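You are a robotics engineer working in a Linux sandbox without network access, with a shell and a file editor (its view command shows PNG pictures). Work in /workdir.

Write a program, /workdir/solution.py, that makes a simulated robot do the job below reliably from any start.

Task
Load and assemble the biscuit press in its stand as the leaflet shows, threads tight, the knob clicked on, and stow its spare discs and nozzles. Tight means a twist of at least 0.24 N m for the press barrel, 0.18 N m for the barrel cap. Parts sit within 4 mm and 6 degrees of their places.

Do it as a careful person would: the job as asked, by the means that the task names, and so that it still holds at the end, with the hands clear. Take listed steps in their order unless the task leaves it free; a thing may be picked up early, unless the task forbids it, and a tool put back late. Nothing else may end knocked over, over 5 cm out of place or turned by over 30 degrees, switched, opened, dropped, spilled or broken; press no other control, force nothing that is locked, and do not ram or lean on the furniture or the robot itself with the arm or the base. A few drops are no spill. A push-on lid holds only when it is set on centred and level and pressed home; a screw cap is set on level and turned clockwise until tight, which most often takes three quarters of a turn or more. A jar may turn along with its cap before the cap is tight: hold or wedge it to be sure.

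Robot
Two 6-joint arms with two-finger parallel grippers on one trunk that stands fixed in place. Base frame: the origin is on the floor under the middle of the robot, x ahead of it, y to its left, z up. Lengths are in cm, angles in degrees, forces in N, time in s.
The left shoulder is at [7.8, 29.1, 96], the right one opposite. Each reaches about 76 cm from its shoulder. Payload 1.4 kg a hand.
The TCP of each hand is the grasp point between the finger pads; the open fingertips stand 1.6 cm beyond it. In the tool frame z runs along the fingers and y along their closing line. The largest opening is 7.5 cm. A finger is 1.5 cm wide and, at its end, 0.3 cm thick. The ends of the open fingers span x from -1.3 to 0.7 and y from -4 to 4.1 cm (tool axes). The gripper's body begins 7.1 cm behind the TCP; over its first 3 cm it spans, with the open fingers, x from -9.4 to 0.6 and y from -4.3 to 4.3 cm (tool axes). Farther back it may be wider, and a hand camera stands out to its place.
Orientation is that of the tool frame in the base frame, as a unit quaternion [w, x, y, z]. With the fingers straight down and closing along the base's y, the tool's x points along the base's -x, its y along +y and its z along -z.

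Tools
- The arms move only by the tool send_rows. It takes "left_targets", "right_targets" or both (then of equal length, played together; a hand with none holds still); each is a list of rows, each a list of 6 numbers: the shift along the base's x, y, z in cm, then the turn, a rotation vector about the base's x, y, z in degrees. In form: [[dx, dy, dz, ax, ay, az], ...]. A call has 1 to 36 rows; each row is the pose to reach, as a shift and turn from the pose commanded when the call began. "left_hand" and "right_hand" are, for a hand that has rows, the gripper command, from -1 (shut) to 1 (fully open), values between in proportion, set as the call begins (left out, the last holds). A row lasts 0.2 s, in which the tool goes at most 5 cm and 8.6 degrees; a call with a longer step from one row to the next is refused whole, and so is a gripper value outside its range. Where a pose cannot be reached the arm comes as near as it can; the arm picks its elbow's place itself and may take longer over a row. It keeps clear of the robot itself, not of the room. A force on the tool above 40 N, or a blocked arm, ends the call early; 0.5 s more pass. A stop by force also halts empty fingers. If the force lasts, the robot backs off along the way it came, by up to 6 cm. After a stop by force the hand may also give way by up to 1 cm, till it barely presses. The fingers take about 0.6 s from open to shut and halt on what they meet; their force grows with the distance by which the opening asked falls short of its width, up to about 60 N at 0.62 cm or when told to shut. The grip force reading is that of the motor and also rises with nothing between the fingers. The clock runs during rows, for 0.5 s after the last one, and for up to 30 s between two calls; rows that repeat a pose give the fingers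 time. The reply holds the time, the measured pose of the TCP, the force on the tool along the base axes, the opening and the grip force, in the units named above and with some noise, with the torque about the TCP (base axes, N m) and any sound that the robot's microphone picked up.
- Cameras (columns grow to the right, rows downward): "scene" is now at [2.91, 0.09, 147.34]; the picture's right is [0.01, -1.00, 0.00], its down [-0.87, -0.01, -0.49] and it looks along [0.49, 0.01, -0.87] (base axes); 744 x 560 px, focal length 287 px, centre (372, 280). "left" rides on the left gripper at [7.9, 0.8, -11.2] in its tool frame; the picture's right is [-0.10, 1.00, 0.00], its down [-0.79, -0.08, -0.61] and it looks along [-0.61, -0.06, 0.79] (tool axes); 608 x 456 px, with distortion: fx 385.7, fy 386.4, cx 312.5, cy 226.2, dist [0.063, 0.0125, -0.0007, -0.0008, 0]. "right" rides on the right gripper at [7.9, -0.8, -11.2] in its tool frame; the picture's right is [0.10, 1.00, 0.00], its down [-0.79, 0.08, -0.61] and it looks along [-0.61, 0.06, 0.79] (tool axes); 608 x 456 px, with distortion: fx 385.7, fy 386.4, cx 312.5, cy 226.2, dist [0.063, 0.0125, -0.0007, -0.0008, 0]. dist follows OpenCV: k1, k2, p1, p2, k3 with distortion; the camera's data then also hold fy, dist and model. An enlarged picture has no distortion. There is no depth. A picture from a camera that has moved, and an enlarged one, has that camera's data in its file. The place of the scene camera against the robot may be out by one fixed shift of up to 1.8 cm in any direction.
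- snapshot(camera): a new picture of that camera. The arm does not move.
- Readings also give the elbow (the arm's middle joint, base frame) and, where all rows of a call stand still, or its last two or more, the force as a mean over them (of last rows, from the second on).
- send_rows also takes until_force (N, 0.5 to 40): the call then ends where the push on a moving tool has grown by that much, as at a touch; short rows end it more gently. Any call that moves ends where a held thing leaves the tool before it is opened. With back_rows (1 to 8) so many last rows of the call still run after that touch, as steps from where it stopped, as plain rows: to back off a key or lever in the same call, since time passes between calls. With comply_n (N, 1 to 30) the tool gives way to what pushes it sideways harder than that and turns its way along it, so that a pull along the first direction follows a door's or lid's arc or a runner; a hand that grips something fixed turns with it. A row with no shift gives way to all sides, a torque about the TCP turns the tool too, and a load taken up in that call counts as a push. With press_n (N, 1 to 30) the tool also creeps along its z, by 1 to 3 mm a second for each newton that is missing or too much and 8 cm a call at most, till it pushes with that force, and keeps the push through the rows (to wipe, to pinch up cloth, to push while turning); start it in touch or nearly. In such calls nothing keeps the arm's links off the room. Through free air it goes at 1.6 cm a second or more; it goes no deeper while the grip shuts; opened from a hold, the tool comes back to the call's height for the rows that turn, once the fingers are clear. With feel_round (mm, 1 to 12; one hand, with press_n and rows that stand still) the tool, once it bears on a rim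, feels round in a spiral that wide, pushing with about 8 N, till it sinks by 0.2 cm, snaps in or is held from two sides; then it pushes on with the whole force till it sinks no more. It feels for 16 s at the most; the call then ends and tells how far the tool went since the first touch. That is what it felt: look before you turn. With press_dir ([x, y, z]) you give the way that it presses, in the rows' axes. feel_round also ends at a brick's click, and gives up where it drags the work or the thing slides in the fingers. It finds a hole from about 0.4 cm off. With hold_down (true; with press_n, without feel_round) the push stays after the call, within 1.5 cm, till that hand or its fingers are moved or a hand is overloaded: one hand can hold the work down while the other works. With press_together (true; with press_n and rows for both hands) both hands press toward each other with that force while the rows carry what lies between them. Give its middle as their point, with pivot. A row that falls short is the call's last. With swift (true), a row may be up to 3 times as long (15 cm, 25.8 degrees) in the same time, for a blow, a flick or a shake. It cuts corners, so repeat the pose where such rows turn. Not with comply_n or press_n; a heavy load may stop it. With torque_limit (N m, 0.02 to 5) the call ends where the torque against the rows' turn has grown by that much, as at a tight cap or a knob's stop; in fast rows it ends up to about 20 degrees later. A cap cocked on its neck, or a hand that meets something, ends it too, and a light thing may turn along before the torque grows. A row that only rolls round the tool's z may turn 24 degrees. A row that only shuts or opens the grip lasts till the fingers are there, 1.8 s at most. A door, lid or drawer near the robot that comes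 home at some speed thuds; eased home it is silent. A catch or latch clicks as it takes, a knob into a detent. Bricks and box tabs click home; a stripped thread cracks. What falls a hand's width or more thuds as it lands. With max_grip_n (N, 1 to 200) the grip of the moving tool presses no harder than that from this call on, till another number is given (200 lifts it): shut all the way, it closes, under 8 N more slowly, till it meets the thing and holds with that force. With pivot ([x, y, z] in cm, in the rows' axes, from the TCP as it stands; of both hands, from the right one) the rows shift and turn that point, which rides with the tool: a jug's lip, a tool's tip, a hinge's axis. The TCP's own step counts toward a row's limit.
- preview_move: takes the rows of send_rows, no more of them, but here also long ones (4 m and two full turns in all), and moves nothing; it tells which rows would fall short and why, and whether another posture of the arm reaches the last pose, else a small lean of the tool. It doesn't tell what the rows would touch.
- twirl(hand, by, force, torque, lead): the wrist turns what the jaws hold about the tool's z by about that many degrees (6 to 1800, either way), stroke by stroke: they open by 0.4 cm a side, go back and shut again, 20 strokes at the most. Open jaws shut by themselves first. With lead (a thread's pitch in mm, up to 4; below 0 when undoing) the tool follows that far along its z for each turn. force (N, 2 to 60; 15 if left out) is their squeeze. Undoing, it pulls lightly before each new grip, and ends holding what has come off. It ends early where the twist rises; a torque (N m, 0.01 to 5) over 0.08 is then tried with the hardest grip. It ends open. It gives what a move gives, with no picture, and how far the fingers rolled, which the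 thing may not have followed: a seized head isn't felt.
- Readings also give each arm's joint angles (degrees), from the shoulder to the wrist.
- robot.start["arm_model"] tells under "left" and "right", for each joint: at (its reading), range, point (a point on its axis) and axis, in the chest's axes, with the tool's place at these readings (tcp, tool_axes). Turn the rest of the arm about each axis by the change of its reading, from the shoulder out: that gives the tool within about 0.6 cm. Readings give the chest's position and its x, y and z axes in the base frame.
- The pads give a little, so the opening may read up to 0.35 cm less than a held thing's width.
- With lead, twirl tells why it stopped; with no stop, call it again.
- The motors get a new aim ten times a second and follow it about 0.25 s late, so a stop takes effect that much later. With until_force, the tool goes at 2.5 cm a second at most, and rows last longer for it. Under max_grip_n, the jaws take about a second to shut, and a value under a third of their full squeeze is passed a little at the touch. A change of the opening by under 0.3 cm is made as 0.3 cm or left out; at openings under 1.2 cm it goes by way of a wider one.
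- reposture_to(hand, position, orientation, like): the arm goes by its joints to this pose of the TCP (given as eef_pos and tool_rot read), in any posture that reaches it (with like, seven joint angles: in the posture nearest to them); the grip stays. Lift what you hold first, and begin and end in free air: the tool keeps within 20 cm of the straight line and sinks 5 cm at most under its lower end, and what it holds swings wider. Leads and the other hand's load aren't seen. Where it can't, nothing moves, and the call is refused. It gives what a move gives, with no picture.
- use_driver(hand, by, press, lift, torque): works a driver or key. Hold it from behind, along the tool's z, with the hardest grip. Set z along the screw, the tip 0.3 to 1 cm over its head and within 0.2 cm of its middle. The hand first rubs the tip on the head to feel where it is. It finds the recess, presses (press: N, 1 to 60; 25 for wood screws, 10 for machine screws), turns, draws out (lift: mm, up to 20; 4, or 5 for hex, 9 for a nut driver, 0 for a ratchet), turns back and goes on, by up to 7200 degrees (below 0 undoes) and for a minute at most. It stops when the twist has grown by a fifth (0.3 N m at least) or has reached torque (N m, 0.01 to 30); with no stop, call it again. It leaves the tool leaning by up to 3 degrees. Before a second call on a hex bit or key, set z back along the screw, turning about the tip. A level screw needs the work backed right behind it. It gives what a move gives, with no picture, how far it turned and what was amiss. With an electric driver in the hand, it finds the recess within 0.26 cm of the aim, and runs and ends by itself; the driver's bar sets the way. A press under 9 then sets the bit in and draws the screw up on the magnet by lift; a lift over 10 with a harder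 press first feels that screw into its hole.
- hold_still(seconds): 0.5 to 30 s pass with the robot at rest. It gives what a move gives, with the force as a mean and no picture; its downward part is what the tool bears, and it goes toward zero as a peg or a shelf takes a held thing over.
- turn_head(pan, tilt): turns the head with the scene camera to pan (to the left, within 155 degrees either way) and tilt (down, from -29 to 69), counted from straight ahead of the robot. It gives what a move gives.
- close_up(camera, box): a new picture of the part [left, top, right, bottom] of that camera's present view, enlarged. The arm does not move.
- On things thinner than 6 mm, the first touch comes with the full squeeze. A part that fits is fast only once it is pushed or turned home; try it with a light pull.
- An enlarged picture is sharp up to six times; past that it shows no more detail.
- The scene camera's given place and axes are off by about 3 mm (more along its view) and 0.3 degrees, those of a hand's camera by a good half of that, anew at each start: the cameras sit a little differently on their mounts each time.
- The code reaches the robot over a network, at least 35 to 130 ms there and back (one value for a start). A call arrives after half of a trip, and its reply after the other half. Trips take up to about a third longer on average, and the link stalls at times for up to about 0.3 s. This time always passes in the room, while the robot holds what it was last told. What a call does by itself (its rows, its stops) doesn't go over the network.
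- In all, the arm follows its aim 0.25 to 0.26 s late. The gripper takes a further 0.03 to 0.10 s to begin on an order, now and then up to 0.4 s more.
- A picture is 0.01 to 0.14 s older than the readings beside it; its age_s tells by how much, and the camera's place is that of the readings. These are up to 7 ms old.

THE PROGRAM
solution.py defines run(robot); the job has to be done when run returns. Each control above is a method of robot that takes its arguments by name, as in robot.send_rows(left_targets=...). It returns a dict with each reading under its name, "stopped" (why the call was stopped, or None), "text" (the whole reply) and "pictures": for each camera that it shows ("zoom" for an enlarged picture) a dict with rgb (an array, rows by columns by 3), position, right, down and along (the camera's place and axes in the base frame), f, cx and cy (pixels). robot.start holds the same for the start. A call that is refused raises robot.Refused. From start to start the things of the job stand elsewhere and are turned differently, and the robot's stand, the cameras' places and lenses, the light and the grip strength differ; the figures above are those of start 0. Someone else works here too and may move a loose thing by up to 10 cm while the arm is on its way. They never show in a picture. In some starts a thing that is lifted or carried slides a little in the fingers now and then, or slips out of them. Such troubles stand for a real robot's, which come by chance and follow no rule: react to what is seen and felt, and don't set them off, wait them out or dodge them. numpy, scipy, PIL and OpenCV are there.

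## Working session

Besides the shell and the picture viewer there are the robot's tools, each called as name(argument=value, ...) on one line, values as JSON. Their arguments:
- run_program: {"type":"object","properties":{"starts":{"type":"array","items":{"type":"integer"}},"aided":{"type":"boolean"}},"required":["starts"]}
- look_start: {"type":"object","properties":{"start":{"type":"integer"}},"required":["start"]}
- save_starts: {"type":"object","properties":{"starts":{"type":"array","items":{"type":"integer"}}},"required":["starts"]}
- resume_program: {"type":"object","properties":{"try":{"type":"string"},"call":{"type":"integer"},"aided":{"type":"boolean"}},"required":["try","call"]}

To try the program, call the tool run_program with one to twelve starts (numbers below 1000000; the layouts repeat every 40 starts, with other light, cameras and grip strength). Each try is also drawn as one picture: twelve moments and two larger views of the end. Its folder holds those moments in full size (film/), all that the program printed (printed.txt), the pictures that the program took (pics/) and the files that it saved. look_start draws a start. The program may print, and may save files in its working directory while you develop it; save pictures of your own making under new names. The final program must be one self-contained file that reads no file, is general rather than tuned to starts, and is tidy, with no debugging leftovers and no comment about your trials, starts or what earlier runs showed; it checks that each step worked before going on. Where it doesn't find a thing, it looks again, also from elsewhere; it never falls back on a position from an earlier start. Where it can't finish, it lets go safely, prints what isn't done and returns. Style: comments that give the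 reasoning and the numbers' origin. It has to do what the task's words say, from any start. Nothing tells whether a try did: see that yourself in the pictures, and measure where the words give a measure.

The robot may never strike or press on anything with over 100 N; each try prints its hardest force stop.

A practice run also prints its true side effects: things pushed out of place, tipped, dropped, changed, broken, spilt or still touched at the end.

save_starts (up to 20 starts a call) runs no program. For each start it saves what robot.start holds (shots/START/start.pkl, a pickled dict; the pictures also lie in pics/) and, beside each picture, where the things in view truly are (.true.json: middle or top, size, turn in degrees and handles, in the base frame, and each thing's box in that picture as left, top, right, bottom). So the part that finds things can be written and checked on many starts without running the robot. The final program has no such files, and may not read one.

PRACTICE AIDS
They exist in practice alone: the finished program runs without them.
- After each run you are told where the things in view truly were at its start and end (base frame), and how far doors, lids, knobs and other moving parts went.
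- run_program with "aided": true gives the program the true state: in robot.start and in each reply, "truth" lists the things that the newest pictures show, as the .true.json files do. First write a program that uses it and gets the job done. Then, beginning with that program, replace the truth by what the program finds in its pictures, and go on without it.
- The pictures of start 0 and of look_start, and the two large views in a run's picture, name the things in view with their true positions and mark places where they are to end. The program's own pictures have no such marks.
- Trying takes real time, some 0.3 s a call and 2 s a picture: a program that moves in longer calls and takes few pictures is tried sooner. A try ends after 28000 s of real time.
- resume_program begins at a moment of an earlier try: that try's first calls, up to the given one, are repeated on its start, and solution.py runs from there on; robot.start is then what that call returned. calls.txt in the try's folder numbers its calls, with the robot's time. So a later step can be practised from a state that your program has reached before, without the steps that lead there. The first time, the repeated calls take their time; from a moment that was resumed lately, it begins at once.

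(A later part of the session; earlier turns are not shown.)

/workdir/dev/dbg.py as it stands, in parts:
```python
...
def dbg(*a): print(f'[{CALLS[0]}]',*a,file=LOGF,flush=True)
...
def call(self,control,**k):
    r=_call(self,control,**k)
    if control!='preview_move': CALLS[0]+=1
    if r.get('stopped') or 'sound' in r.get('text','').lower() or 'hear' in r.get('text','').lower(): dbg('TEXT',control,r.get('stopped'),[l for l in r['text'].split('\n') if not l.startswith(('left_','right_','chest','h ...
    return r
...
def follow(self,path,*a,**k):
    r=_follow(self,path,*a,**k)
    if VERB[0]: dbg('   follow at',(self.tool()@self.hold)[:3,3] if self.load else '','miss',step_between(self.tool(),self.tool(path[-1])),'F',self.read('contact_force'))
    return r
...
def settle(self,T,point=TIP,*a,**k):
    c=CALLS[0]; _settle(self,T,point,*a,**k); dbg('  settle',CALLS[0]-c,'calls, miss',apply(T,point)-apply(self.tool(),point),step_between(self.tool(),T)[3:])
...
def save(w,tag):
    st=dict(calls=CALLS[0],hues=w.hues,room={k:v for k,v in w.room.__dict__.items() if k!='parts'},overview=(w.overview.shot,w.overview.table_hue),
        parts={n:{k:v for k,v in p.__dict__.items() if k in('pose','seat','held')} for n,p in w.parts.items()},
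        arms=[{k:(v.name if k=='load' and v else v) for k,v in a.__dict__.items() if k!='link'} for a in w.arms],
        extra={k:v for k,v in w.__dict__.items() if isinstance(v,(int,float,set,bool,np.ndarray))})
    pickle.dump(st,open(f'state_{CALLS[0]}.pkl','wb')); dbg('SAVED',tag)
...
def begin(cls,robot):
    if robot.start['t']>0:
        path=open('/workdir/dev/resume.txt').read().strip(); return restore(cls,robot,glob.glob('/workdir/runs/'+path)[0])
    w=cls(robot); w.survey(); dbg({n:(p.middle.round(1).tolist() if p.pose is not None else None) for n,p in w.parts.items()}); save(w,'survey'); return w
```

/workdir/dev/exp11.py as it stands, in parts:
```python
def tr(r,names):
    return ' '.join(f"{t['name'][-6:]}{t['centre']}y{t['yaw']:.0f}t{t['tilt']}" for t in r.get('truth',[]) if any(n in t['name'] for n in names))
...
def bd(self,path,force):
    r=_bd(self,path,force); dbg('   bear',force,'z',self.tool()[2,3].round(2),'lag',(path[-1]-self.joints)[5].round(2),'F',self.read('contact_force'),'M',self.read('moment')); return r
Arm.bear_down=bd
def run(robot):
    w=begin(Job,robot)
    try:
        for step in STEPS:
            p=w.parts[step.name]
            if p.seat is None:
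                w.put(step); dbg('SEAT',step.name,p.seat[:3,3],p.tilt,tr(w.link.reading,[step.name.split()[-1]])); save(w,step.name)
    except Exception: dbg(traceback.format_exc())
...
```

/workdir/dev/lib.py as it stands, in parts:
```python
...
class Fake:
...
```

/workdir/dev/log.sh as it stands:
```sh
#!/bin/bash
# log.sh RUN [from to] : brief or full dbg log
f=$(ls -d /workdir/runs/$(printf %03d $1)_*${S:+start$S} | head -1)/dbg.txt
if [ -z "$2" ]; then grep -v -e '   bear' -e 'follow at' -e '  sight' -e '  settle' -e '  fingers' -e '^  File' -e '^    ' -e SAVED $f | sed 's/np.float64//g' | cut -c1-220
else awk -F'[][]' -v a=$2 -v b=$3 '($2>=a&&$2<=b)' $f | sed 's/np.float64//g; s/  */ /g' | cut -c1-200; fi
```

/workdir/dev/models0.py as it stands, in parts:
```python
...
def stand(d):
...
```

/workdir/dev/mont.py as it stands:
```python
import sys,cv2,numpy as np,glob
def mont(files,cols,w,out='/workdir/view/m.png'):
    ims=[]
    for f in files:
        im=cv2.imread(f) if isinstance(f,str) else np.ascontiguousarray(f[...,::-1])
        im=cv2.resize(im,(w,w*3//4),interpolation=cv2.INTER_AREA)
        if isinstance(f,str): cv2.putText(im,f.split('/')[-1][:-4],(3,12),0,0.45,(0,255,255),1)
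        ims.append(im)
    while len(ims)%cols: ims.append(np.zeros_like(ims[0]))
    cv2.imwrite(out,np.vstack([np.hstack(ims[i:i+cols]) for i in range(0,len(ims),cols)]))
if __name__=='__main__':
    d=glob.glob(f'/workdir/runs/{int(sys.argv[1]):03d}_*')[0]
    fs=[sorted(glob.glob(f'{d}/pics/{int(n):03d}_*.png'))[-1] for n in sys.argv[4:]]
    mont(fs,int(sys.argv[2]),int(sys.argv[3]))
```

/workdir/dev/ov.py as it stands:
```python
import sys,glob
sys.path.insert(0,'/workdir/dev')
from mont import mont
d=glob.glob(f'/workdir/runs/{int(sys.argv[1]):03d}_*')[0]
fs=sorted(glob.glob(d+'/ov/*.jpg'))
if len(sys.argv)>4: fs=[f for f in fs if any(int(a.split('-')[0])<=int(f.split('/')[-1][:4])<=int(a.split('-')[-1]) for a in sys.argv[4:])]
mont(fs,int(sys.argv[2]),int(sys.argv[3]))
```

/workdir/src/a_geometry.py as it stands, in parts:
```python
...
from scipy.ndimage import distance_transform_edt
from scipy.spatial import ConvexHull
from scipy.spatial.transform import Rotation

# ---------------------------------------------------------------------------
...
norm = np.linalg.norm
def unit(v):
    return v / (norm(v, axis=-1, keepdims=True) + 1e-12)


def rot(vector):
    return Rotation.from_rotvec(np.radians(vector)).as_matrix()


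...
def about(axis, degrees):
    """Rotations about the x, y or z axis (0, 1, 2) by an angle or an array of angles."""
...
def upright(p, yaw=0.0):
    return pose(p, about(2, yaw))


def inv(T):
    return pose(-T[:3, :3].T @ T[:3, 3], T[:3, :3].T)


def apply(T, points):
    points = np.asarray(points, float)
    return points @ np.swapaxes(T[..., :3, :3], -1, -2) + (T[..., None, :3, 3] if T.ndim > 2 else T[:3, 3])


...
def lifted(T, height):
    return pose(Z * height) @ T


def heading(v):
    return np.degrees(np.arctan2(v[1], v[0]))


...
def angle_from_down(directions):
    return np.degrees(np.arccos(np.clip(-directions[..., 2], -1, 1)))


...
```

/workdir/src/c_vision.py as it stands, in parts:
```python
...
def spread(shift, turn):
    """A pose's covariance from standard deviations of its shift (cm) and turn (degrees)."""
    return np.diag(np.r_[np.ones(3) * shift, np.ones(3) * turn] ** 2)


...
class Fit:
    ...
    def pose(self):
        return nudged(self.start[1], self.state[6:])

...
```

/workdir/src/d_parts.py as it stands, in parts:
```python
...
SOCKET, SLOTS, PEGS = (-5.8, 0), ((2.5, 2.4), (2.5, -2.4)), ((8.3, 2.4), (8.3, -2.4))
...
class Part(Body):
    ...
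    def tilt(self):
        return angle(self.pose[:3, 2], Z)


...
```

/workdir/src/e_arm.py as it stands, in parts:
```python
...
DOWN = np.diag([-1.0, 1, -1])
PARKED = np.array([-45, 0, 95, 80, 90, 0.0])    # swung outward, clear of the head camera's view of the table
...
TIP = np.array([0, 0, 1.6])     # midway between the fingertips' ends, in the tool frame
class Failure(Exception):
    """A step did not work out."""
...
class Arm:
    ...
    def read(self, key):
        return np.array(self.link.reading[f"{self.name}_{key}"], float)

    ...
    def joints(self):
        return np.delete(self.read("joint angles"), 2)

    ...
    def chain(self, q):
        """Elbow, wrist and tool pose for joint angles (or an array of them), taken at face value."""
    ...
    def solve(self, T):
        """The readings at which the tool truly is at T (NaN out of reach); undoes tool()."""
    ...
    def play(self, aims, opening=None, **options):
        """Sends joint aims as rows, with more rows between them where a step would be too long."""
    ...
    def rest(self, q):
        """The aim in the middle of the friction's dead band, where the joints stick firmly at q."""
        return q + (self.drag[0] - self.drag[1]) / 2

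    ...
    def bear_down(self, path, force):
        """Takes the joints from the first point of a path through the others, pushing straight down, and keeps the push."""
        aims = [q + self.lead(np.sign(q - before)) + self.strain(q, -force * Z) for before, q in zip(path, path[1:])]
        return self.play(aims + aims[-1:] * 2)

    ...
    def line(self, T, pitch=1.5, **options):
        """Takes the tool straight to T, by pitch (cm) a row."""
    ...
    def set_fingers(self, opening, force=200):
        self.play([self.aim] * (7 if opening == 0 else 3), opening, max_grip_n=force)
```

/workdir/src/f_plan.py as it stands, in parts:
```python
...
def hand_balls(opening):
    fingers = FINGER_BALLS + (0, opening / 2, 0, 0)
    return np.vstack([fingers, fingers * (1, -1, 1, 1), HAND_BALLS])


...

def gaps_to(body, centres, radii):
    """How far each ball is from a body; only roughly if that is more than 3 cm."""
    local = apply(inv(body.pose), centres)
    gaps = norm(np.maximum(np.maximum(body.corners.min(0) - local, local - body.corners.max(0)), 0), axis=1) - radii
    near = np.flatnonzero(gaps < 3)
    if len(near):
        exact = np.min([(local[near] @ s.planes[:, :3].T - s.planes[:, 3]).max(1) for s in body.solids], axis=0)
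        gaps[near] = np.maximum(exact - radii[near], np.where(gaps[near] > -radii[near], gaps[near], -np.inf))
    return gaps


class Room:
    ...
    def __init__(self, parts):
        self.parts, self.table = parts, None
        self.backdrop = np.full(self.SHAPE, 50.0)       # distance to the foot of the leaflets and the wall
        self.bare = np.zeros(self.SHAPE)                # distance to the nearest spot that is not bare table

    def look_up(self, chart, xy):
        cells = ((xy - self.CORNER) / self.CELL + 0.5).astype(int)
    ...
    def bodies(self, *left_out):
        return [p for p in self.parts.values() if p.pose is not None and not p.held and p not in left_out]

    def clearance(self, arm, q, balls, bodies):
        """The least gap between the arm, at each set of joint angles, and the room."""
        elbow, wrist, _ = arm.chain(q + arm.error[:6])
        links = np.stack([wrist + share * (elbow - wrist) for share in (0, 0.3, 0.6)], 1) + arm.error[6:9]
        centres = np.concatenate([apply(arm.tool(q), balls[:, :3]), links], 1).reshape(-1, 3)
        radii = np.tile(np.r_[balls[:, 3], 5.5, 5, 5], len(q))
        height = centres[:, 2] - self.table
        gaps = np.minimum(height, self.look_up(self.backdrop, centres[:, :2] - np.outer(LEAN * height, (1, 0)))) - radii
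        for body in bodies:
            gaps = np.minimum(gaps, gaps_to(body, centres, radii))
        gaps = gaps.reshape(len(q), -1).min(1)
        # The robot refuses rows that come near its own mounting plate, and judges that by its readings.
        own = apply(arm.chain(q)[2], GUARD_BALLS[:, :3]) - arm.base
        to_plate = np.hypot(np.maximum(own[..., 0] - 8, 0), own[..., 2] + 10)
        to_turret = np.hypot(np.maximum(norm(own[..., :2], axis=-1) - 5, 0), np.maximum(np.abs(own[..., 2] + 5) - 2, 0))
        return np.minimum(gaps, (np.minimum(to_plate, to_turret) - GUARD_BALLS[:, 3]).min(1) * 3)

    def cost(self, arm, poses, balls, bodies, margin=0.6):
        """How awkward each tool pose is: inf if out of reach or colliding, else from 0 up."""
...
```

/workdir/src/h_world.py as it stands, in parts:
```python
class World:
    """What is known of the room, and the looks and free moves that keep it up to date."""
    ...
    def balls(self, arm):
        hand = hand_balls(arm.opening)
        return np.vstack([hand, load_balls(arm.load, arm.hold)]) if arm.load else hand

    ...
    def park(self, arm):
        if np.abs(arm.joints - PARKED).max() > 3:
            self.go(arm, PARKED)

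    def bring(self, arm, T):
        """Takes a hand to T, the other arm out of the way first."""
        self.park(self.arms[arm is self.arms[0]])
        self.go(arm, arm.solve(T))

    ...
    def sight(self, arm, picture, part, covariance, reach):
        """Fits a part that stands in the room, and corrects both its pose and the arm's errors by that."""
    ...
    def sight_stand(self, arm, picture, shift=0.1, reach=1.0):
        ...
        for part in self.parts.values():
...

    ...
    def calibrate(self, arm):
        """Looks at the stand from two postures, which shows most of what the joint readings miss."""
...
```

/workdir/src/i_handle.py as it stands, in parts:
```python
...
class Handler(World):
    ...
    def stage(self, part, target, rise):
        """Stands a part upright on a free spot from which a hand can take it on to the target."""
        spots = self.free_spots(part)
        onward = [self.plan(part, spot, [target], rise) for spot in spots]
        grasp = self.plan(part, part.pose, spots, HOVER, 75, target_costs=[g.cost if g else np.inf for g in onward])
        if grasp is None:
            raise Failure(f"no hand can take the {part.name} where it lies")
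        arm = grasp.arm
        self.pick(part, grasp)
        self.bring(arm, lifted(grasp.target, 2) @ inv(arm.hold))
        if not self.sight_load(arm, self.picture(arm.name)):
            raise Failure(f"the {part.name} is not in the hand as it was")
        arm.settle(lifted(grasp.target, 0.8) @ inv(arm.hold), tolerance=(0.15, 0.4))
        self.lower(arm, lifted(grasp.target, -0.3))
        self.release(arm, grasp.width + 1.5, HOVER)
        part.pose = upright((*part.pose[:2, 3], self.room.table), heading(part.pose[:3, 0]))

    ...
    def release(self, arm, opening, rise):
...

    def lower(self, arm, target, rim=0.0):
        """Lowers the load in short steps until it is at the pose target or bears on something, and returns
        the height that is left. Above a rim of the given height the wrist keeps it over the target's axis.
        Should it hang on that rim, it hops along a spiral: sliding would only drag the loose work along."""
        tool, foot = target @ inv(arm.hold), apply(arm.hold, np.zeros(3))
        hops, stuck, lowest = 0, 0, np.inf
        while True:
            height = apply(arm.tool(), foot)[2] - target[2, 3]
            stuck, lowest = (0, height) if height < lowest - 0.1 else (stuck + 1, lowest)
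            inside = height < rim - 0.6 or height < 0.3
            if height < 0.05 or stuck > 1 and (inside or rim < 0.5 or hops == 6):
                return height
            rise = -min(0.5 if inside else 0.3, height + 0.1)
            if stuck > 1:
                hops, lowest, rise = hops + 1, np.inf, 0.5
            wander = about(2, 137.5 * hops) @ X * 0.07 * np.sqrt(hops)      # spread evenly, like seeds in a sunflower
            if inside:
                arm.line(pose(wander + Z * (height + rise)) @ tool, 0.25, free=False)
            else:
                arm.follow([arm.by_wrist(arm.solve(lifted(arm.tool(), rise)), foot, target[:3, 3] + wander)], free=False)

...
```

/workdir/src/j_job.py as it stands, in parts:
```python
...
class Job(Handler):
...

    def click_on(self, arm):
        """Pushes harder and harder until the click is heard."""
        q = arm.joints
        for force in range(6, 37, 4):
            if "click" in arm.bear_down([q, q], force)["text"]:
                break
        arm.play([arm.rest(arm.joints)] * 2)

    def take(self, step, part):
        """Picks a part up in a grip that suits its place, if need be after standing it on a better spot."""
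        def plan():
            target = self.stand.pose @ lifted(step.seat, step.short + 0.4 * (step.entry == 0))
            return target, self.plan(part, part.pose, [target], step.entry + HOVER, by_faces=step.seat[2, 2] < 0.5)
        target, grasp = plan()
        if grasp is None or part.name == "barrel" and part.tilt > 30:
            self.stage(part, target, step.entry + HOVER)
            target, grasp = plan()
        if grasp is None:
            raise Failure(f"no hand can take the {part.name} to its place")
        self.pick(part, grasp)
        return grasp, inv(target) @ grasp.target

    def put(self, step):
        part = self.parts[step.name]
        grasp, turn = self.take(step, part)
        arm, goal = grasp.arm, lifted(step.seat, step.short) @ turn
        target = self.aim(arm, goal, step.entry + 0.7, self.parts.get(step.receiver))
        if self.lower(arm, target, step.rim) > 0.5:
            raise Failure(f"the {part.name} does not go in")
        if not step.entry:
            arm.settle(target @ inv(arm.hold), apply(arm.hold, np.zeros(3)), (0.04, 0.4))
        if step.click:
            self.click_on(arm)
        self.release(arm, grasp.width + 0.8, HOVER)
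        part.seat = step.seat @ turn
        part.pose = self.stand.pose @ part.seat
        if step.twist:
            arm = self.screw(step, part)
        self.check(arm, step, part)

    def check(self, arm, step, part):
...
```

```bash
cd /workdir && ls runs/003*/ runs/003*/pics runs/004*/pics | head -80; ls -la runs/027*/ runs/027*/film; du -sh runs; df -h /workdir | tail -1
```

```text
runs/003_start1/:
pics

runs/003_start1/pics:
000_left.json
000_left.png
000_right.json
000_right.png
000_scene.json
000_scene.png

runs/004_start0/pics:
000_left.json
000_left.png
000_right.json
000_right.png
000_scene.json
000_scene.png
003_scene.json
003_scene.png
004_zoom.json
004_zoom.png
005_zoom.json
005_zoom.png
006_zoom.json
006_zoom.png
007_zoom.json
007_zoom.png
008_zoom.json
008_zoom.png
009_zoom.json
009_zoom.png
010_zoom.json
010_zoom.png
runs/027_start9/:
total 1192
drwxr-xr-x  5 agent agent    4096 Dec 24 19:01 .
drwxr-xr-x 30 agent agent    4096 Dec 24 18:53 ..
-rw-r--r--  1 agent agent   14956 Jan  1  1970 calls.txt
-rw-r--r--  1 agent agent    2929 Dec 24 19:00 dbg.txt
drwxr-xr-x  2 agent agent    4096 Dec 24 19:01 film
-rw-r--r--  1 agent agent 1088945 Jan  1  1970 film.png
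drwxr-xr-x  2 agent agent    4096 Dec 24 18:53 ov
drwxr-xr-x  2 agent agent    4096 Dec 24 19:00 pics
-rw-r--r--  1 agent agent       0 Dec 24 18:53 printed.txt
-rw-r--r--  1 agent agent   88399 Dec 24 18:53 solution.py

runs/027_start9/film:
total 2384
drwxr-xr-x 2 agent agent   4096 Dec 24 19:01 .
drwxr-xr-x 5 agent agent   4096 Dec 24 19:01 ..
-rw-r--r-- 1 agent agent 219923 Jan  1  1970 00_742s.png
-rw-r--r-- 1 agent agent 196201 Jan  1  1970 01_781s.png
-rw-r--r-- 1 agent agent 196866 Jan  1  1970 02_823s.png
-rw-r--r-- 1 agent agent 196548 Jan  1  1970 03_867s.png
-rw-r--r-- 1 agent agent 197287 Jan  1  1970 04_913s.png
-rw-r--r-- 1 agent agent 197319 Jan  1  1970 05_961s.png
-rw-r--r-- 1 agent agent 197319 Jan  1  1970 06_961s.png
-rw-r--r-- 1 agent agent 196726 Jan  1  1970 07_1014s.png
-rw-r--r-- 1 agent agent 197786 Jan  1  1970 08_1067s.png
-rw-r--r-- 1 agent agent 199173 Jan  1  1970 09_1127s.png
-rw-r--r-- 1 agent agent 194579 Jan  1  1970 10_1187s.png
-rw-r--r-- 1 agent agent 214842 Jan  1  1970 11_1189s.png
458M	runs
/dev/vda        252G  2.0G   80G   3% /
```

```bash
cd /workdir && python3 -c "
from PIL import Image
ims=[Image.open(f'runs/004_start0/pics/{i:03d}_zoom.png') for i in range(4,11)]
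print([i.size for i in ims])
W=Image.new('RGB',(4*372,2*280))
for k,i in enumerate(ims): W.paste(i.resize((372,280)),((k%4)*372,(k//4)*280))
W.save('view/m.png')"
```

```text
[(744, 560), (744, 560), (744, 560), (744, 560), (744, 560), (744, 560), (744, 560)]
```

View /workdir/view/m.png

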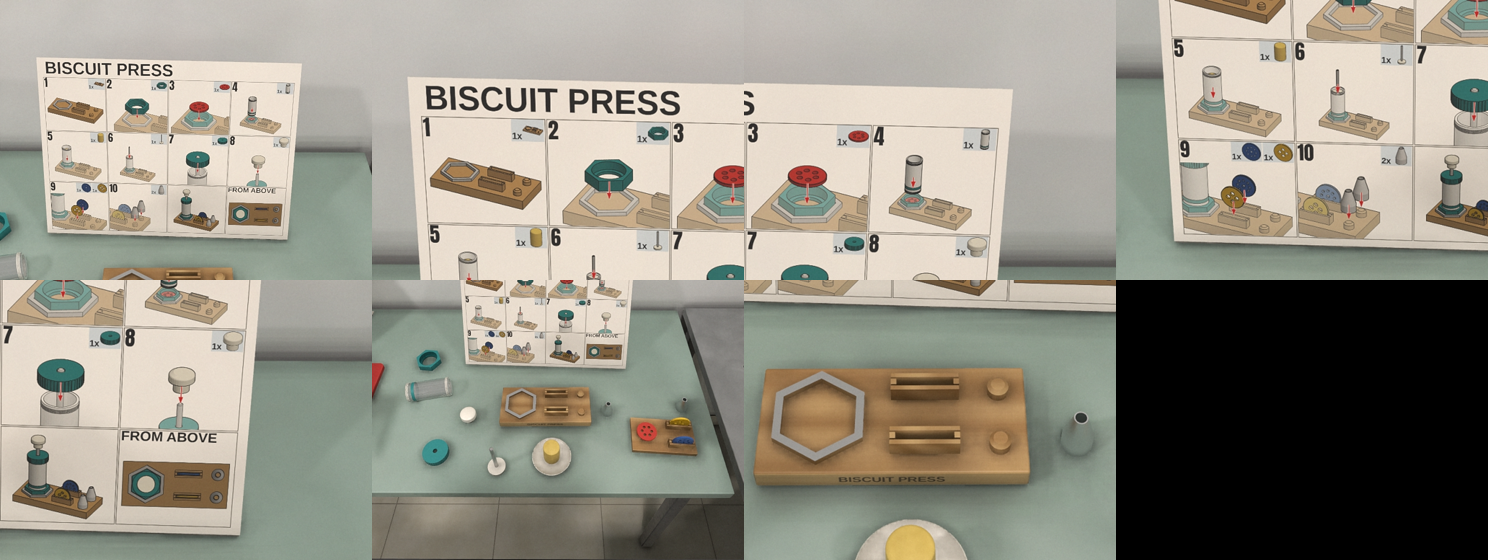

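```bash
cd /workdir
cat dev/an14.py; cat dev/lib.py | head -60; ls shots/9 shots/9/pics; python3 -c "
import json;d=json.load(open('shots/9/pics/000_scene.true.json'));print(d if len(str(d))<1500 else str(d)[:1500])"
```

```text
exec(open('dev/lib.py').read())
class Replay:
    def __init__(s,n):
        s.start=Fake(n).start; s.S=pickle.load(open(sorted(glob.glob(f'/workdir/runs/*_start{n}/survey.pkl'))[-1],'rb'))
        s.truth=sum([x.get('truth',[]) for x in s.S],[]); s.k=0
        for j in glob.glob(f'/workdir/shots/{n}/pics/*.true.json'):
            d=json.load(open(j)); s.truth+=d if isinstance(d,list) else [v for v in d.values() if isinstance(v,list)][0]
    def turn_head(s,**k): return {}
    def snapshot(s,**k): return s.S[0]
    def close_up(s,**k): s.k+=1; return s.S[s.k]
ims=[]
_spot=World.spot
def spot(self,pics,part,*a):
    f=_spot(self,pics,part,*a); F[part.name]=f; return f
World.spot=spot
for n in map(int,sys.argv[1:]):
    r=Replay(n); w=World(r); t0=time.time(); F={}
    w.survey(); off=truth_error(w.stand,r.truth)
    print(n,f'{time.time()-t0:.0f}s z{w.room.table:.1f}',' '.join((f"{k[:3]}:"+(f"{merit(F[k]):.2f}" if k in F else '')+f"/{norm((truth_error(p,r.truth)-off)[:2]):.1f}") if p.pose is not None else f'{k[:4]}:NONE' for k,p in w.parts.items() if k!='saucer'),flush=True)
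    if len(sys.argv)<6:
        ims+=[overlay([f],2,pad=12) for f in F.values() if f]
        ims.append(np.dstack([np.clip(w.room.backdrop*25,0,255),np.clip(w.room.bare*50,0,255),w.room.bare*0]).astype(np.uint8)[::-1,::-1])
if ims: mont(ims[:44],11 if len(ims)>22 else 6,120 if len(ims)>22 else 200)
import glob,pickle,sys,time,json
for _f in sorted(glob.glob('/workdir/src/[a-z]_*.py')): exec(compile(open(_f).read(),_f,'exec'))
sys.path.insert(0,'/workdir/dev')
from mont import mont
np.set_printoptions(precision=2,suppress=True,linewidth=200)
exec(open('/workdir/dev/draw.py').read())
class Fake:
    def __init__(s,n): s.start=pickle.load(open(f'/workdir/shots/{n}/start.pkl','rb'))
def load_log(n): return pickle.load(open(glob.glob(f'/workdir/runs/{n:03d}_*')[0]+'/log.pkl','rb'))
def load_fit(path):
    d=pickle.load(open(path,'rb')); run=path.split('/ov/')[0]; n=int(path.split('/')[-1][:4])
    fs=[f'{run}/ov/{n:04d}.png']
    shot=dict(d['shot'],rgb=cv2.imread(fs[0])[...,::-1].copy()); pic=Picture(shot,d['hue']); pic.pose=d['start'][0]
    def body(nm,T,held):
        b=Body(finger_solids(d['opening']),T) if nm=='hand' else make_parts()[nm]; b.pose=T; b.held=held; return b
    C=np.linalg.inv(d['prior'])
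    return d,Fit(pic,body(d['name'],d['start'][1],d['held']),C[6:,6:],[body(*o) for o in d['others']],C[:6,:6])
shots/9:
pics
start.pkl

shots/9/pics:
000_left.json
000_left.png
000_left.true.json
000_right.json
000_right.png
000_right.true.json
000_scene.json
000_scene.png
000_scene.true.json
{'time_s': 0.0, 'things': [{'name': 'press stand', 'centre': [44.6, -1.9, 74.9], 'size': [21.0, 9.5, 3.8], 'yaw': -80.0, 'tilt': 0, 'foot_top_z': [73.0, 76.8], 'box': [364, 238, 446, 275]}, {'name': 'six-sided end ring', 'centre': [29.5, 21.8, 73.8], 'size': [5.6, 6.5, 1.6], 'yaw': 70.0, 'tilt': 0, 'foot_top_z': [73.0, 74.6], 'box': [292, 286, 318, 309]}, {'name': 'pattern disc', 'centre': [42.0, -18.1, 75.4], 'size': [4.4, 4.4, 0.4], 'yaw': -87.0, 'tilt': 0, 'foot_top_z': [75.2, 75.6], 'box': [458, 262, 475, 277]}, {'name': 'pattern disc', 'centre': [44.4, -25.3, 76.4], 'size': [4.4, 4.4, 0.4], 'yaw': -87.0, 'tilt': 93, 'foot_top_z': [74.2, 78.6], 'box': [486, 258, 505, 265]}, {'name': 'pattern disc', 'centre': [40.1, -25.5, 76.4], 'size': [4.4, 4.4, 0.4], 'yaw': -87.0, 'tilt': 93, 'foot_top_z': [74.2, 78.6], 'box': [488, 273, 507, 280]}, {'name': 'chilled dough roll', 'centre': [29.1, 10.0, 75.9], 'size': [3.5, 3.5, 5.0], 'yaw': 93.0, 'tilt': 0, 'foot_top_z': [73.4, 78.4], 'box': [343, 291, 358, 311]}, {'name': 'plunger', 'centre': [47.8, 24.3, 77.6], 'size': [3.8, 3.8, 9.2], 'yaw': 13.0, 'tilt': 0, 'foot_top_z': [73.0, 82.2], 'box': [304, 216, 318, 243]}, {'name': 'piping nozzle', 'centre': [30.6, -7.6, 74.9], 'size': [2.5, 2.4, 3.8], 'yaw': -70.0, 'tilt': 0, 'foot_top_z': [73.0, 76.8], 'box': [417, 301, 428, 313]}, {'name': 'piping nozzle', 'centre': [25.8, -15.2, 74.9], 'size': [2.5, 2.4, 3.8], 'yaw': 140.0, 'tilt': 0, 'foot_top_z': [73.0, 76.8], 'box': [447, 324, 458, 3
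```

```bash
cd /workdir && cat >> dev/lib.py <<'E'
def layout(n):
    T={}
    for c in ('scene','left','right'):
        for t in json.load(open(f'/workdir/shots/{n}/pics/000_{c}.true.json'))['things']:
            T[(t['name'],tuple(t['centre']))]=t
    return list(T.values())
def stand_of(n):
    t=[t for t in layout(n) if t['name']=='press stand']
    return upright((*t[0]['centre'][:2],73),t[0]['yaw']) if t else None
E
cat > dev/an22.py <<'E'
exec(open('dev/lib.py').read())
def arm_balls(arm,q,balls):
    elbow,wrist,T=arm.chain(q)
    return np.vstack([np.c_[apply(T,balls[:,:3]),balls[:,3]]]+[[*(wrist+s*(elbow-wrist)),5.3] for s in (0,.3,.6,1)])
for n in range(40):
    S=stand_of(n)
    if S is None: print(n,'none'); continue
    w=World(Fake(n)); w.room.table=73; w.stand.pose=S; sock=apply(S,(*SOCKET,0))
    out=[]
    for si,s in enumerate(w.arms):
        t=w.arms[1-si]
        R=(about(2,np.arange(0,360,10))[:,None]@about(1,np.array([54.,48]))@DOWN).reshape(-1,3,3)
        # tool x up?
        assert (R[:,2,0]>0).all()
        tools=pose(sock+13.55*Z-R@np.array([-0.69,0,1.6]),R)
        c=w.room.cost(s,tools,hand_balls(3),[w.stand])
        tl=np.array([(a,b) for a in range(-45,46,15) for b in range(-45,46,15) if a*a+b*b<=45**2],float)
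        R2=(about(2,np.arange(0,360,15))[:,None]@Rotation.from_rotvec(np.radians(np.c_[tl,0*tl[:,0]])).as_matrix()@DOWN).reshape(-1,3,3)
        t2=pose(sock+19*Z-R2@TIP,R2); tilt=angle_from_down(R2[:,:,2])
        c2=w.room.cost(t,t2,hand_balls(0),[w.stand])+(tilt/22)**2
        best=(np.inf,)
        ok2=np.flatnonzero(np.isfinite(c2))
        B2=np.array([arm_balls(t,t.solve(t2[j]),hand_balls(0))[22:] for j in ok2])
        for i in np.flatnonzero(np.isfinite(c)):
            if not len(ok2): break
            B=arm_balls(s,s.solve(tools[i]),hand_balls(3))[22:]
            g=(norm(B2[:,:,None,:3]-B[:,:3],axis=-1)-B2[:,:,None,3]-B[:,3]).min((1,2))
            tot=c[i]+c2[ok2]+np.where(g>1,3*np.clip(1-g/5,0,1)**2,np.inf); j=tot.argmin()
            if tot[j]<best[0]: best=(round(tot[j],1),s.name[0],'S',round(c[i],1),round(heading(R[i][:,2])),'T',round(tilt[ok2[j]]),'gap',round(g[j],1))
        out.append(best)
    print(n,sock[:2].round(),*[' '.join(map(str,o))+' |' for o in out])
E
python3 dev/an22.py
```

```text
0 [49.  9.] 2.6 l S 0.0 -90 T 34 gap 3.6 | 4.5 r S 1.1 100 T 34 gap 2.0 |
1 [51.  3.] 2.6 l S 0.0 -100 T 34 gap 3.5 | 2.0 r S 0.1 100 T 21 gap 2.2 |
2 [50. 10.] 2.6 l S 0.0 -90 T 34 gap 3.6 | 6.7 r S 0.8 -20 T 45 gap 1.2 |
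3 [35. -7.] 1.9 l S 0.0 -120 T 21 gap 2.2 | 1.9 r S 0.0 100 T 21 gap 2.2 |
4 [50. 12.] 2.6 l S 0.0 -90 T 34 gap 3.6 | inf |
5 [40. 10.] 1.9 l S 0.0 -90 T 21 gap 2.2 | 1.9 r S 0.0 120 T 21 gap 2.2 |
6 [50. 18.] 3.5 l S 0.0 -90 T 34 gap 3.6 | inf |
7 [50.  9.] 2.6 l S 0.0 -90 T 34 gap 3.6 | 4.5 r S 1.1 100 T 34 gap 2.0 |
8 [45. -9.] 2.0 l S 0.0 -110 T 21 gap 2.0 | 1.9 r S 0.0 100 T 21 gap 2.2 |
9 [44.  4.] 1.9 l S 0.0 -100 T 21 gap 2.2 | 2.0 r S 0.0 110 T 21 gap 2.0 |
10 [42.  5.] 1.9 l S 0.0 -100 T 21 gap 2.2 | 1.9 r S 0.0 120 T 21 gap 2.2 |
11 [44.  8.] 1.9 l S 0.0 -100 T 21 gap 2.2 | 2.0 r S 0.0 110 T 21 gap 2.0 |
12 [53. -2.] 2.6 l S 0.0 -100 T 34 gap 3.6 | 2.6 r S 0.0 100 T 34 gap 3.5 |
13 [46. -7.] 2.0 l S 0.0 -110 T 21 gap 2.0 | 1.9 r S 0.0 100 T 21 gap 2.2 |
14 [46.  2.] 1.9 l S 0.0 -100 T 21 gap 2.2 | 2.0 r S 0.1 100 T 21 gap 2.2 |
15 [46.  6.] 1.9 l S 0.0 -100 T 21 gap 2.2 | 2.0 r S 0.0 110 T 21 gap 2.0 |
16 [40.  7.] 1.9 l S 0.0 -100 T 21 gap 2.2 | 1.9 r S 0.0 120 T 21 gap 2.2 |
17 [46. 10.] 2.4 l S 0.0 -100 T 21 gap 2.2 | 2.1 r S 0.0 110 T 21 gap 2.0 |
18 [45. -5.] 2.0 l S 0.0 -110 T 21 gap 2.0 | 1.9 r S 0.0 100 T 21 gap 2.2 |
19 [30.  5.] 2.2 l S 0.0 -110 T 21 gap 2.0 | 2.4 r S 0.0 120 T 21 gap 1.5 |
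20 [49. 10.] 2.6 l S 0.0 -90 T 34 gap 3.6 | 3.6 r S 1.6 110 T 21 gap 2.0 |
21 [41.  8.] 1.9 l S 0.0 -90 T 21 gap 2.2 | 1.9 r S 0.0 120 T 21 gap 2.2 |
22 [48. -2.] 1.9 l S 0.0 -100 T 21 gap 2.2 | 1.9 r S 0.0 100 T 21 gap 2.2 |
23 [50.  6.] 2.6 l S 0.0 -100 T 34 gap 3.5 | 2.3 r S 0.5 100 T 21 gap 2.2 |
24 [49.  1.] 1.9 l S 0.0 -100 T 21 gap 2.2 | 1.9 r S 0.0 100 T 21 gap 2.2 |
25 [40. -2.] 2.0 l S 0.0 -120 T 21 gap 2.2 | 1.9 r S 0.0 100 T 21 gap 2.2 |
26 [51. 10.] 2.6 l S 0.0 -90 T 34 gap 3.6 | 4.6 r S 1.2 100 T 34 gap 2.0 |
27 [48. -2.] 1.9 l S 0.0 -100 T 21 gap 2.2 | 1.9 r S 0.0 100 T 21 gap 2.2 |
28 [ 46. -14.] 2.5 l S 0.5 -110 T 21 gap 2.0 | 2.6 r S 0.0 100 T 34 gap 3.5 |
29 [45.  9.] 1.9 l S 0.0 -100 T 21 gap 2.2 | 2.0 r S 0.0 110 T 21 gap 2.0 |
30 [46. -1.] 1.9 l S 0.0 -100 T 21 gap 2.2 | 1.9 r S 0.0 100 T 21 gap 2.2 |
31 [39.  4.] 1.9 l S 0.0 -100 T 21 gap 2.2 | 1.9 r S 0.0 120 T 21 gap 2.2 |
32 [31. -1.] 2.0 l S 0.0 -110 T 21 gap 2.0 | 2.0 r S 0.0 110 T 21 gap 2.0 |
33 [36.  8.] 1.9 l S 0.0 -100 T 21 gap 2.2 | 1.9 r S 0.0 120 T 21 gap 2.2 |
34 [44.  4.] 1.9 l S 0.0 -100 T 21 gap 2.2 | 2.0 r S 0.0 110 T 21 gap 2.0 |
35 [36.  3.] 1.9 l S 0.0 -100 T 21 gap 2.2 | 2.0 r S 0.0 110 T 21 gap 2.0 |
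36 [50. -2.] 1.9 l S 0.0 -100 T 21 gap 2.2 | 2.0 r S 0.0 100 T 21 gap 2.2 |
37 [49. -6.] 2.5 l S 0.6 -100 T 21 gap 2.2 | 2.6 r S 0.0 100 T 34 gap 3.5 |
38 [53. -1.] 2.6 l S 0.1 -100 T 34 gap 3.6 | 2.6 r S 0.1 100 T 34 gap 3.6 |
39 [45. -4.] 2.0 l S 0.0 -110 T 21 gap 2.0 | 1.9 r S 0.0 100 T 21 gap 2.2 |
```

```bash
cd /workdir && python3 - <<'E'
import re
def sub(f,a,b,n=1):
    s=open(f).read(); assert s.count(a)>=1,(f,a); open(f,'w').write(s.replace(a,b) if n==0 else s.replace(a,b,n))
sub('src/a_geometry.py',"from scipy.spatial import ConvexHull\n","from scipy.spatial import ConvexHull\nfrom scipy.spatial.distance import cdist\n")
sub('src/f_plan.py',"""        self.bare = np.zeros(self.SHAPE)                # distance to the nearest spot that is not bare table
""","""        self.bare = np.zeros(self.SHAPE)                # distance to the nearest spot that is not bare table
        self.busy = {}                                  # balls round an arm that stays at its work, by arm
""")
sub('src/f_plan.py',"""        elbow, wrist, _ = arm.chain(q + arm.error[:6])
        links = np.stack([wrist + share * (elbow - wrist) for share in (0, 0.3, 0.6)], 1) + arm.error[6:9]
        centres = np.concatenate([apply(arm.tool(q), balls[:, :3]), links], 1).reshape(-1, 3)
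        radii = np.tile(np.r_[balls[:, 3], 5.5, 5, 5], len(q))
""","""        centres, radii = arm_balls(arm, q, balls)
""")
sub('src/f_plan.py',"""        gaps = gaps.reshape(len(q), -1).min(1)
""","""        for other in self.busy.keys() - {arm}:
            gaps = np.minimum(gaps, (cdist(centres, self.busy[other][0]) - self.busy[other][1]).min(1) - radii)
        gaps = gaps.reshape(len(q), -1).min(1)
""")
sub('src/f_plan.py',"""def gaps_to(""","""def arm_balls(arm, q, balls):
    \"\"\"Centres and radii of the hand's balls and of three round the forearm, at each set of joint angles.\"\"\"
    elbow, wrist, _ = arm.chain(q + arm.error[:6])
    links = np.stack([wrist + share * (elbow - wrist) for share in (0, 0.3, 0.6)], 1) + arm.error[6:9]
    centres = np.concatenate([apply(arm.tool(q), balls[:, :3]), links], 1)
    return centres.reshape(-1, 3), np.tile(np.r_[balls[:, 3], 5.5, 5, 5], len(q))


def gaps_to(""")
sub('src/h_world.py',"""        if np.abs(arm.joints - PARKED).max() > 3:""","""        if arm not in self.room.busy and np.abs(arm.joints - PARKED).max() > 3:""")
sub('src/i_handle.py','''    def lower(self, arm, target, rim=0.0):
        """Lowers the load in short steps until it is at the pose target or bears on something, and returns
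        the height that is left. Above a rim of the given height the wrist keeps it over the target's axis.
        Should it hang on that rim, it hops along a spiral: sliding would only drag the loose work along."""
        tool, foot = target @ inv(arm.hold), apply(arm.hold, np.zeros(3))
        hops, stuck, lowest = 0, 0, np.inf
        while True:
            height = apply(arm.tool(), foot)[2] - target[2, 3]
''','''    def lower(self, arm, tool, rim=0.0):
        """Lowers the hand in short steps until it is at the pose tool or bears on something, and returns
        the height that is left. Above a rim of the given height the wrist keeps the load over its goal.
        Should it hang on that rim, it hops along a spiral: sliding would only drag the loose work along."""
        foot = arm.hold[:3, 3] if arm.load else TIP
        goal, hops, stuck, lowest = apply(tool, foot), 0, 0, np.inf
        while True:
            height = apply(arm.tool(), foot)[2] - goal[2]
''')
sub('src/i_handle.py',"foot, target[:3, 3] + wander)","foot, goal + wander)")
sub('src/i_handle.py',"self.lower(arm, lifted(grasp.target, -0.3))","self.lower(arm, lifted(grasp.target, -0.3) @ inv(arm.hold))")
sub('src/j_job.py',"self.lower(arm, target, step.rim)","self.lower(arm, target @ inv(arm.hold), step.rim)")
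s=open('src/j_job.py').read()
a=s.index("    def click_on"); b=s.index("    def take")
s=s[:a]+'''    def clamp_rod(self, over=0.15):
        """Pinches the plunger's rod from the side, in the 2.5 cm between cap and knob, with the fingers'
        slanted edges flat on the cap. A push on the knob then goes into the cap and not into the dough."""
        cap, others = self.parts["cap"], self.room.bodies(self.parts["cap"], self.parts["plunger"], self.parts["knob"])
        R = about(2, np.arange(0, 360, 5)) @ about(1, 54) @ DOWN
        ahead = unit(R[:, :, 2] * (1, 1, 0))
        grips = pose(Z * cap.height - R @ (-0.69, 0, 1.6) - over * ahead, R)       # the tips' upper corners reach 0.65 cm past the axis

        def tools(back=0.0, up=0.0):
            return pose(cap.pose[:3, 3] - back * ahead + up * Z) @ grips
        costs = np.array([sum(self.room.cost(arm, T, hand_balls(3), others, 2) for T in (tools(), tools(4, 1.5))) for arm in self.arms])
        side, k = np.unravel_index(costs.argmin(), costs.shape)
        if not np.isfinite(costs.min()):
            raise Failure("no hand can reach the rod from the side")
        arm = self.arms[side]
        if not arm.calibrated:
            self.calibrate(arm)
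        arm.set_fingers(3)
        self.bring(arm, tools(4, 1.5)[k])
        for back, up in ((2.5, 0.5), (0, 0.4)):
            picture = self.picture(arm.name)
            self.sight_stand(arm, picture)
            self.sight(arm, picture, cap, spread(0.05, 0.3), 0.4)
            arm.settle(tools(back, up)[k], tolerance=(0.1, 0.2))
        arm.set_fingers(1.5)
        picture = self.picture(arm.name)
        self.sight_stand(arm, picture)
        self.sight(arm, picture, cap, spread(0.05, 0.3), 0.4)
        arm.settle(tools(0, 0.3)[k], tolerance=(0.06, 0.2))
        self.lower(arm, tools(0, -0.15)[k])
        arm.set_fingers(0)
        self.room.busy[arm] = arm_balls(arm, arm.joints[None], hand_balls(arm.opening))
        return arm, tools(4, 1.5)[k]

    def push_knob(self, arm):
        """Pushes on the knob with the shut fingertips, harder and harder. Tells whether it was heard to snap on."""
        knob = self.parts["knob"]
        leans = [(a, b, 0) for a in range(-45, 46, 15) for b in range(-45, 46, 15) if np.hypot(a, b) <= 45]
        R = (about(2, np.arange(0, 360, 15))[:, None] @ rot(leans) @ DOWN).reshape(-1, 3, 3)
        corners = np.array([R @ (x, 0, 1.6) for x in (-0.69, 0.68)])
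        touching = corners[corners[..., 2].argmin(0), np.arange(len(R))]

        def tools(up):
            return pose(apply(knob.pose, Z * knob.height) + up * Z - touching, R)
        costs = sum(self.room.cost(arm, tools(up), hand_balls(0), self.room.bodies(knob), 4) for up in (0, 3))
        k = (costs + (angle_from_down(R[..., 2]) / 25) ** 2).argmin()
        if not np.isfinite(costs[k]):
            raise Failure("no hand can reach the top of the knob")
        if not arm.calibrated:
            self.calibrate(arm)
        arm.set_fingers(0, 20)
        self.bring(arm, tools(3)[k])
        self.sight_stand(arm, self.picture(arm.name))
        arm.settle(tools(1)[k], tolerance=(0.15, 0.3))
        self.lower(arm, tools(-0.3)[k])
        q = arm.joints
        snapped = any("snap" in arm.bear_down([q, q], force)["text"] for force in range(8, 37, 4))
        arm.play([arm.rest(q)] * 2)
        arm.line(tools(3)[k], 0.8)
        return snapped

    def click_on(self):
        holder, clear = self.clamp_rod()
        pusher = self.arms[holder is self.arms[0]]
        snapped = self.push_knob(pusher)
        self.park(pusher)
        holder.set_fingers(3)
        holder.line(lifted(holder.tool(), 0.4))
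        holder.line(clear, 0.8)
        del self.room.busy[holder]
        return snapped

'''+s[b:]
s=s.replace("""        if step.click:
            self.click_on(arm)
        self.release""","""        self.release""").replace("""        self.check(arm, step, part)
""","""        if step.click:
            self.click_on()
        self.check(arm, step, part)
""")
open('src/j_job.py','w').write(s)
# dev
s=open('dev/exp11.py').read()
a=s.rindex("def run(robot):"); open('dev/exp11.py','w').write(s[:a])
sub('dev/dbg.py',"if k!='parts'}","if k not in('parts','busy')}")
sub('dev/dbg.py',"""dbg('   follow at',(self.tool()@self.hold)[:3,3] if self.load else '',""","""dbg('   follow at',(self.tool()@self.hold)[:3,3] if self.load else apply(self.tool(),TIP),""")
E
cat > dev/exp14.py <<'E'
def bd2(self,path,force):
    r=bd(self,path,force); t=r['text']; s=self.link.call('snapshot',camera='scene'); dbg(tr(s,['plunger','roll','cap']),'other',[a.tool()[:3,3] for a in W[0].arms],[a.read('contact_force') for a in W[0].arms]); return r
Arm.bear_down=bd2
def run(robot):
    w=W[0]=begin(Job,robot); P=w.parts; arm=w.arms[0]
    try:
        w.release(arm,4.6,4); P['knob'].seat=pose((*SOCKET,16.15)); P['knob'].pose=w.stand.pose@P['knob'].seat; save(w,'released')
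        r=w.link.call('snapshot',camera=arm.name); dbg(tr(r,['plunger','roll','cap']))
        holder,clear=w.clamp_rod(); dbg(holder.name,holder.joints); r=w.link.call('snapshot',camera=holder.name); dbg(tr(r,['plunger','roll','cap']))
        pusher = w.arms[holder is w.arms[0]]
        dbg('snapped',w.push_knob(pusher),pusher.joints)
        w.park(pusher); holder.set_fingers(3); holder.line(lifted(holder.tool(), 0.4)); holder.line(clear, 0.8)
        r=w.link.call('snapshot',camera=holder.name); dbg(tr(r,['plunger','roll','cap']))
    except Exception: dbg(traceback.format_exc())
E
cat dev/resume.txt; dev/mk.sh dev/dbg.py dev/exp11.py dev/exp14.py
```

```text
026_*/state_651.pkl
```

resume_program(try="026_start9", call=651, aided=true)

```text
start 9: the program ran to its end; ended at 1232 s after 47 calls; force stops 0; side effects: none; picture: runs/028_start9/film.png
truly, at the start (base frame, cm): press stand middle [44.6, -1.9, 74.9], turned -80.0 degrees; six-sided end ring middle [29.5, 21.8, 73.8], turned 70.0 degrees; pattern disc middle [42.0, -18.1, 75.4], turned -87.0 degrees; pattern disc middle [44.4, -25.3, 76.4], turned -87.0 degrees; pattern disc middle [40.1, -25.5, 76.4], turned -87.0 degrees; chilled dough roll middle [29.1, 10.0, 75.9], turned 93.0 degrees; plunger middle [47.8, 24.3, 77.6], turned 13.0 degrees; piping nozzle middle [30.6, -7.6, 74.9], turned -70.0 degrees; piping nozzle middle [25.8, -15.2, 74.9], turned 140.0 degrees; press barrel middle [40.6, 19.6, 75.3], turned 91.0 degrees; barrel cap middle [31.3, 34.1, 73.7], turned 106.0 degrees; plunger knob middle [33.6, 0.5, 74.4], turned -49.0 degrees; saucer middle [29.1, 10.0, 73.6], turned 93.0 degrees; drying block middle [42.2, -21.9, 74.4], turned -87.0 degrees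; pineapple biscuit middle [33.2, 48.6, 74.5], turned 170.0 degrees; pineapple biscuit middle [27.3, 48.6, 74.5], turned -70.0 degrees
truly, at the end (base frame, cm): press stand middle [44.5, -1.9, 74.9], turned -80.0 degrees; six-sided end ring middle [43.5, 3.8, 76.0], turned -21.0 degrees; pattern disc middle [43.6, 3.9, 75.8], turned 58.0 degrees; pattern disc middle [44.4, -25.3, 76.4], turned -87.0 degrees; pattern disc middle [40.1, -25.5, 76.4], turned -87.0 degrees; chilled dough roll middle [43.5, 4.0, 78.5], turned 68.0 degrees; plunger middle [43.5, 3.9, 85.6], turned -126.0 degrees; piping nozzle middle [30.6, -7.6, 74.9], turned -70.0 degrees; piping nozzle middle [25.8, -15.2, 74.9], turned 140.0 degrees; press barrel middle [43.5, 3.8, 81.0], turned 113.0 degrees; barrel cap middle [43.5, 3.8, 85.8], turned -75.0 degrees; plunger knob middle [43.5, 3.9, 90.5], turned 145.0 degrees; leaflet middle [63.8, -1.4, 86.3], turned -89.0 degrees; saucer middle [29.1, 10.0, 73.6], turned 93.0 degrees; drying block middle [42.2, -21.9, 74.4], turned -87.0 degrees
```

```bash
cd /workdir && dev/log.sh 28 0 9999; python3 dev/ov.py 28 3 500
```

```text
[652] fingers 4.6 -> 4.55 0.1
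[653] SAVED released
[654] h roll[43.5, 3.9, 78.5]y67t0 lunger[43.5, 3.8, 85.6]y-126t0 el cap[43.5, 3.8, 85.8]y-77t0 r knob[43.5, 3.9, 90.6]y150t0
[655] fingers 3 -> 3.06 0.1
[657] sight stand True sc 0.72 seen 103 cam [ 0.18 -0.11 0.12 -0.06 0.03 -0.04] body [-0.06 0.04 -0. -0. -0. 0.24]
[657] sight cap True sc 0.48 seen 23 cam [-0.04 0.01 -0.06 -0.08 -0.05 0.02] body [ 0.01 0.01 0.04 -0.03 0.02 -0. ]
[660] settle 3 calls, miss [-0.01 -0.1 -0.13] [ 0.49 -0.17 -0.23]
[661] sight stand True sc 0.74 seen 88 cam [ 0.02 0.01 0.06 0.07 0.05 -0.03] body [-0. -0.04 -0. -0. -0. 0.06]
[661] sight cap True sc 0.36 seen 19 cam [-0.03 -0.01 -0.04 -0.04 -0.03 0.01] body [ 0.01 0.01 0.04 -0.08 0.02 -0. ]
[662] settle 1 calls, miss [ 0.08 0.05 -0.17] [0.14 0.05 0.11]
[663] fingers 1.5 -> 1.54 0.1
[664] sight stand True sc 0.69 seen 89 cam [-0.04 0.04 0.05 -0.03 -0.1 0.03] body [ 0.01 -0.04 -0. 0. 0. -0.07]
[664] sight cap True sc 0.25 seen 10 cam [ 0.02 -0.04 -0.03 -0.05 0.01 -0. ] body [-0.01 0.02 0.04 -0.06 -0.02 0. ]
[668] settle 4 calls, miss [ 0.05 0.02 -0.14] [-0.11 -0.3 0.05]
[669] follow at [44.24 3.32 87.86] miss [ 0.13 -0.02 -0.03 0.09 -0.14 -0.02] F [-1.5 -0.4 0.6]
[670] follow at [44.29 3.16 87.96] miss [ 0.08 0.13 -0.43 0.87 -0.43 -0.1 ] F [0.2 1.7 1.4]
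[671] follow at [44.19 3.18 87.96] miss [ 0.17 0.08 -0.61 1.53 -0.92 -0.31] F [-2.7 0.3 1.3]
[671] lower 0.3442071002011602 0.0s
[672] fingers 0 -> 0.64 51.4
[672] left [13.2 49.9 81.1 55.6 34.1 78.8]
[673] h roll[43.4, 3.9, 78.5]y68t0 lunger[43.5, 3.8, 85.6]y-125t0 el cap[43.5, 3.8, 85.8]y-75t0 r knob[43.4, 3.8, 90.6]y145t0
[674] fingers 0 -> 0.0 16.2
[676] sight stand True sc 0.73 seen 178 cam [-0.32 0.15 -0.14 -0.46 -0.43 0.07] body [ 0.06 -0.03 0. 0. 0. -0.18]
[678] settle 2 calls, miss [ 0.01 -0.06 -0.13] [-0.56 -0.49 0.09]
[679] follow at [44.04 4.03 93.42] miss [ 0.14 0.03 0.27 -0.04 -0.33 0.05] F [-1.2 -0.1 -1.5]
[680] follow at [44.07 4.04 92.96] miss [ 0.12 0.01 0.17 0.17 -0.05 -0.07] F [0.3 0.7 1. ]
[681] follow at [44.11 4.13 92.77] miss [ 0.07 -0.07 -0.1 -0.28 -0.24 -0.1 ] F [-0.7 -1.2 3.5]
[682] follow at [44.19 4.15 92.82] miss [ 0. -0.08 -0.32 -0.54 -0.09 -0.05] F [-0.1 -0.6 3.7]
[683] follow at [44.15 4.13 92.76] miss [ 0.04 -0.06 -0.26 -0.49 -0.18 -0.05] F [-1.4 -1.1 1.9]
[683] lower 0.16622302770073816 0.0s
[684] bear 8 z 94.0 lag 0.1 F [0.9 0.1 8.3] M [-0.05 0.08 -0.01]
[685] h roll[43.5, 3.9, 78.5]y68t0 lunger[43.5, 3.9, 85.6]y-126t0 el cap[43.5, 3.9, 85.8]y-75t0 r knob[43.5, 3.9, 90.5]y145t0 other [array([44.8 , 4.49, 88.83]), array([43.93, 3.55, 94. ])] [array([0.
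[686] bear 12 z 93.87 lag 0.1 F [ 0.3 -0.2 11.4] M [-0.07 0.05 -0.02]
[687] h roll[43.5, 4.0, 78.5]y68t0 lunger[43.5, 3.9, 85.5]y-126t0 el cap[43.5, 3.9, 85.8]y-75t0 r knob[43.5, 3.9, 90.5]y145t0 other [array([44.8 , 4.51, 88.8 ]), array([43.94, 3.52, 93.87])] [array([ 
[688] bear 16 z 93.73 lag 0.1 F [-1.4 -1.4 13.9] M [-0.04 0.08 0. ]
[689] h roll[43.5, 4.0, 78.5]y68t0 lunger[43.5, 3.9, 85.5]y-126t0 el cap[43.5, 3.9, 85.8]y-75t0 r knob[43.5, 3.9, 90.5]y145t0 other [array([44.75, 4.45, 88.77]), array([43.84, 3.56, 93.73])] [array([ 
[690] TEXT send_rows None ["right joints allow a turn about the tool's z of: [20.0, -130.0]", 'heard: snap']
[690] bear 20 z 93.37 lag 0.3 F [ 0. -0.8 19.8] M [-0.09 0.03 -0.03]
[691] h roll[43.5, 4.0, 78.5]y68t0 lunger[43.5, 3.9, 85.5]y-126t0 el cap[43.5, 3.9, 85.8]y-75t0 r knob[43.5, 3.9, 90.4]y145t0 other [array([44.76, 4.45, 88.77]), array([43.74, 3.37, 93.37])] [array([1
[693] snapped True [33.2 32.8 70.1 56.7 74.8 97.3]
[695] fingers 3 -> 3.04 0.0
[698] h roll[43.5, 4.0, 78.5]y68t0 lunger[43.5, 3.9, 85.6]y-126t0 el cap[43.5, 3.8, 85.8]y-75t0 r knob[43.5, 3.9, 90.5]y145t0
```

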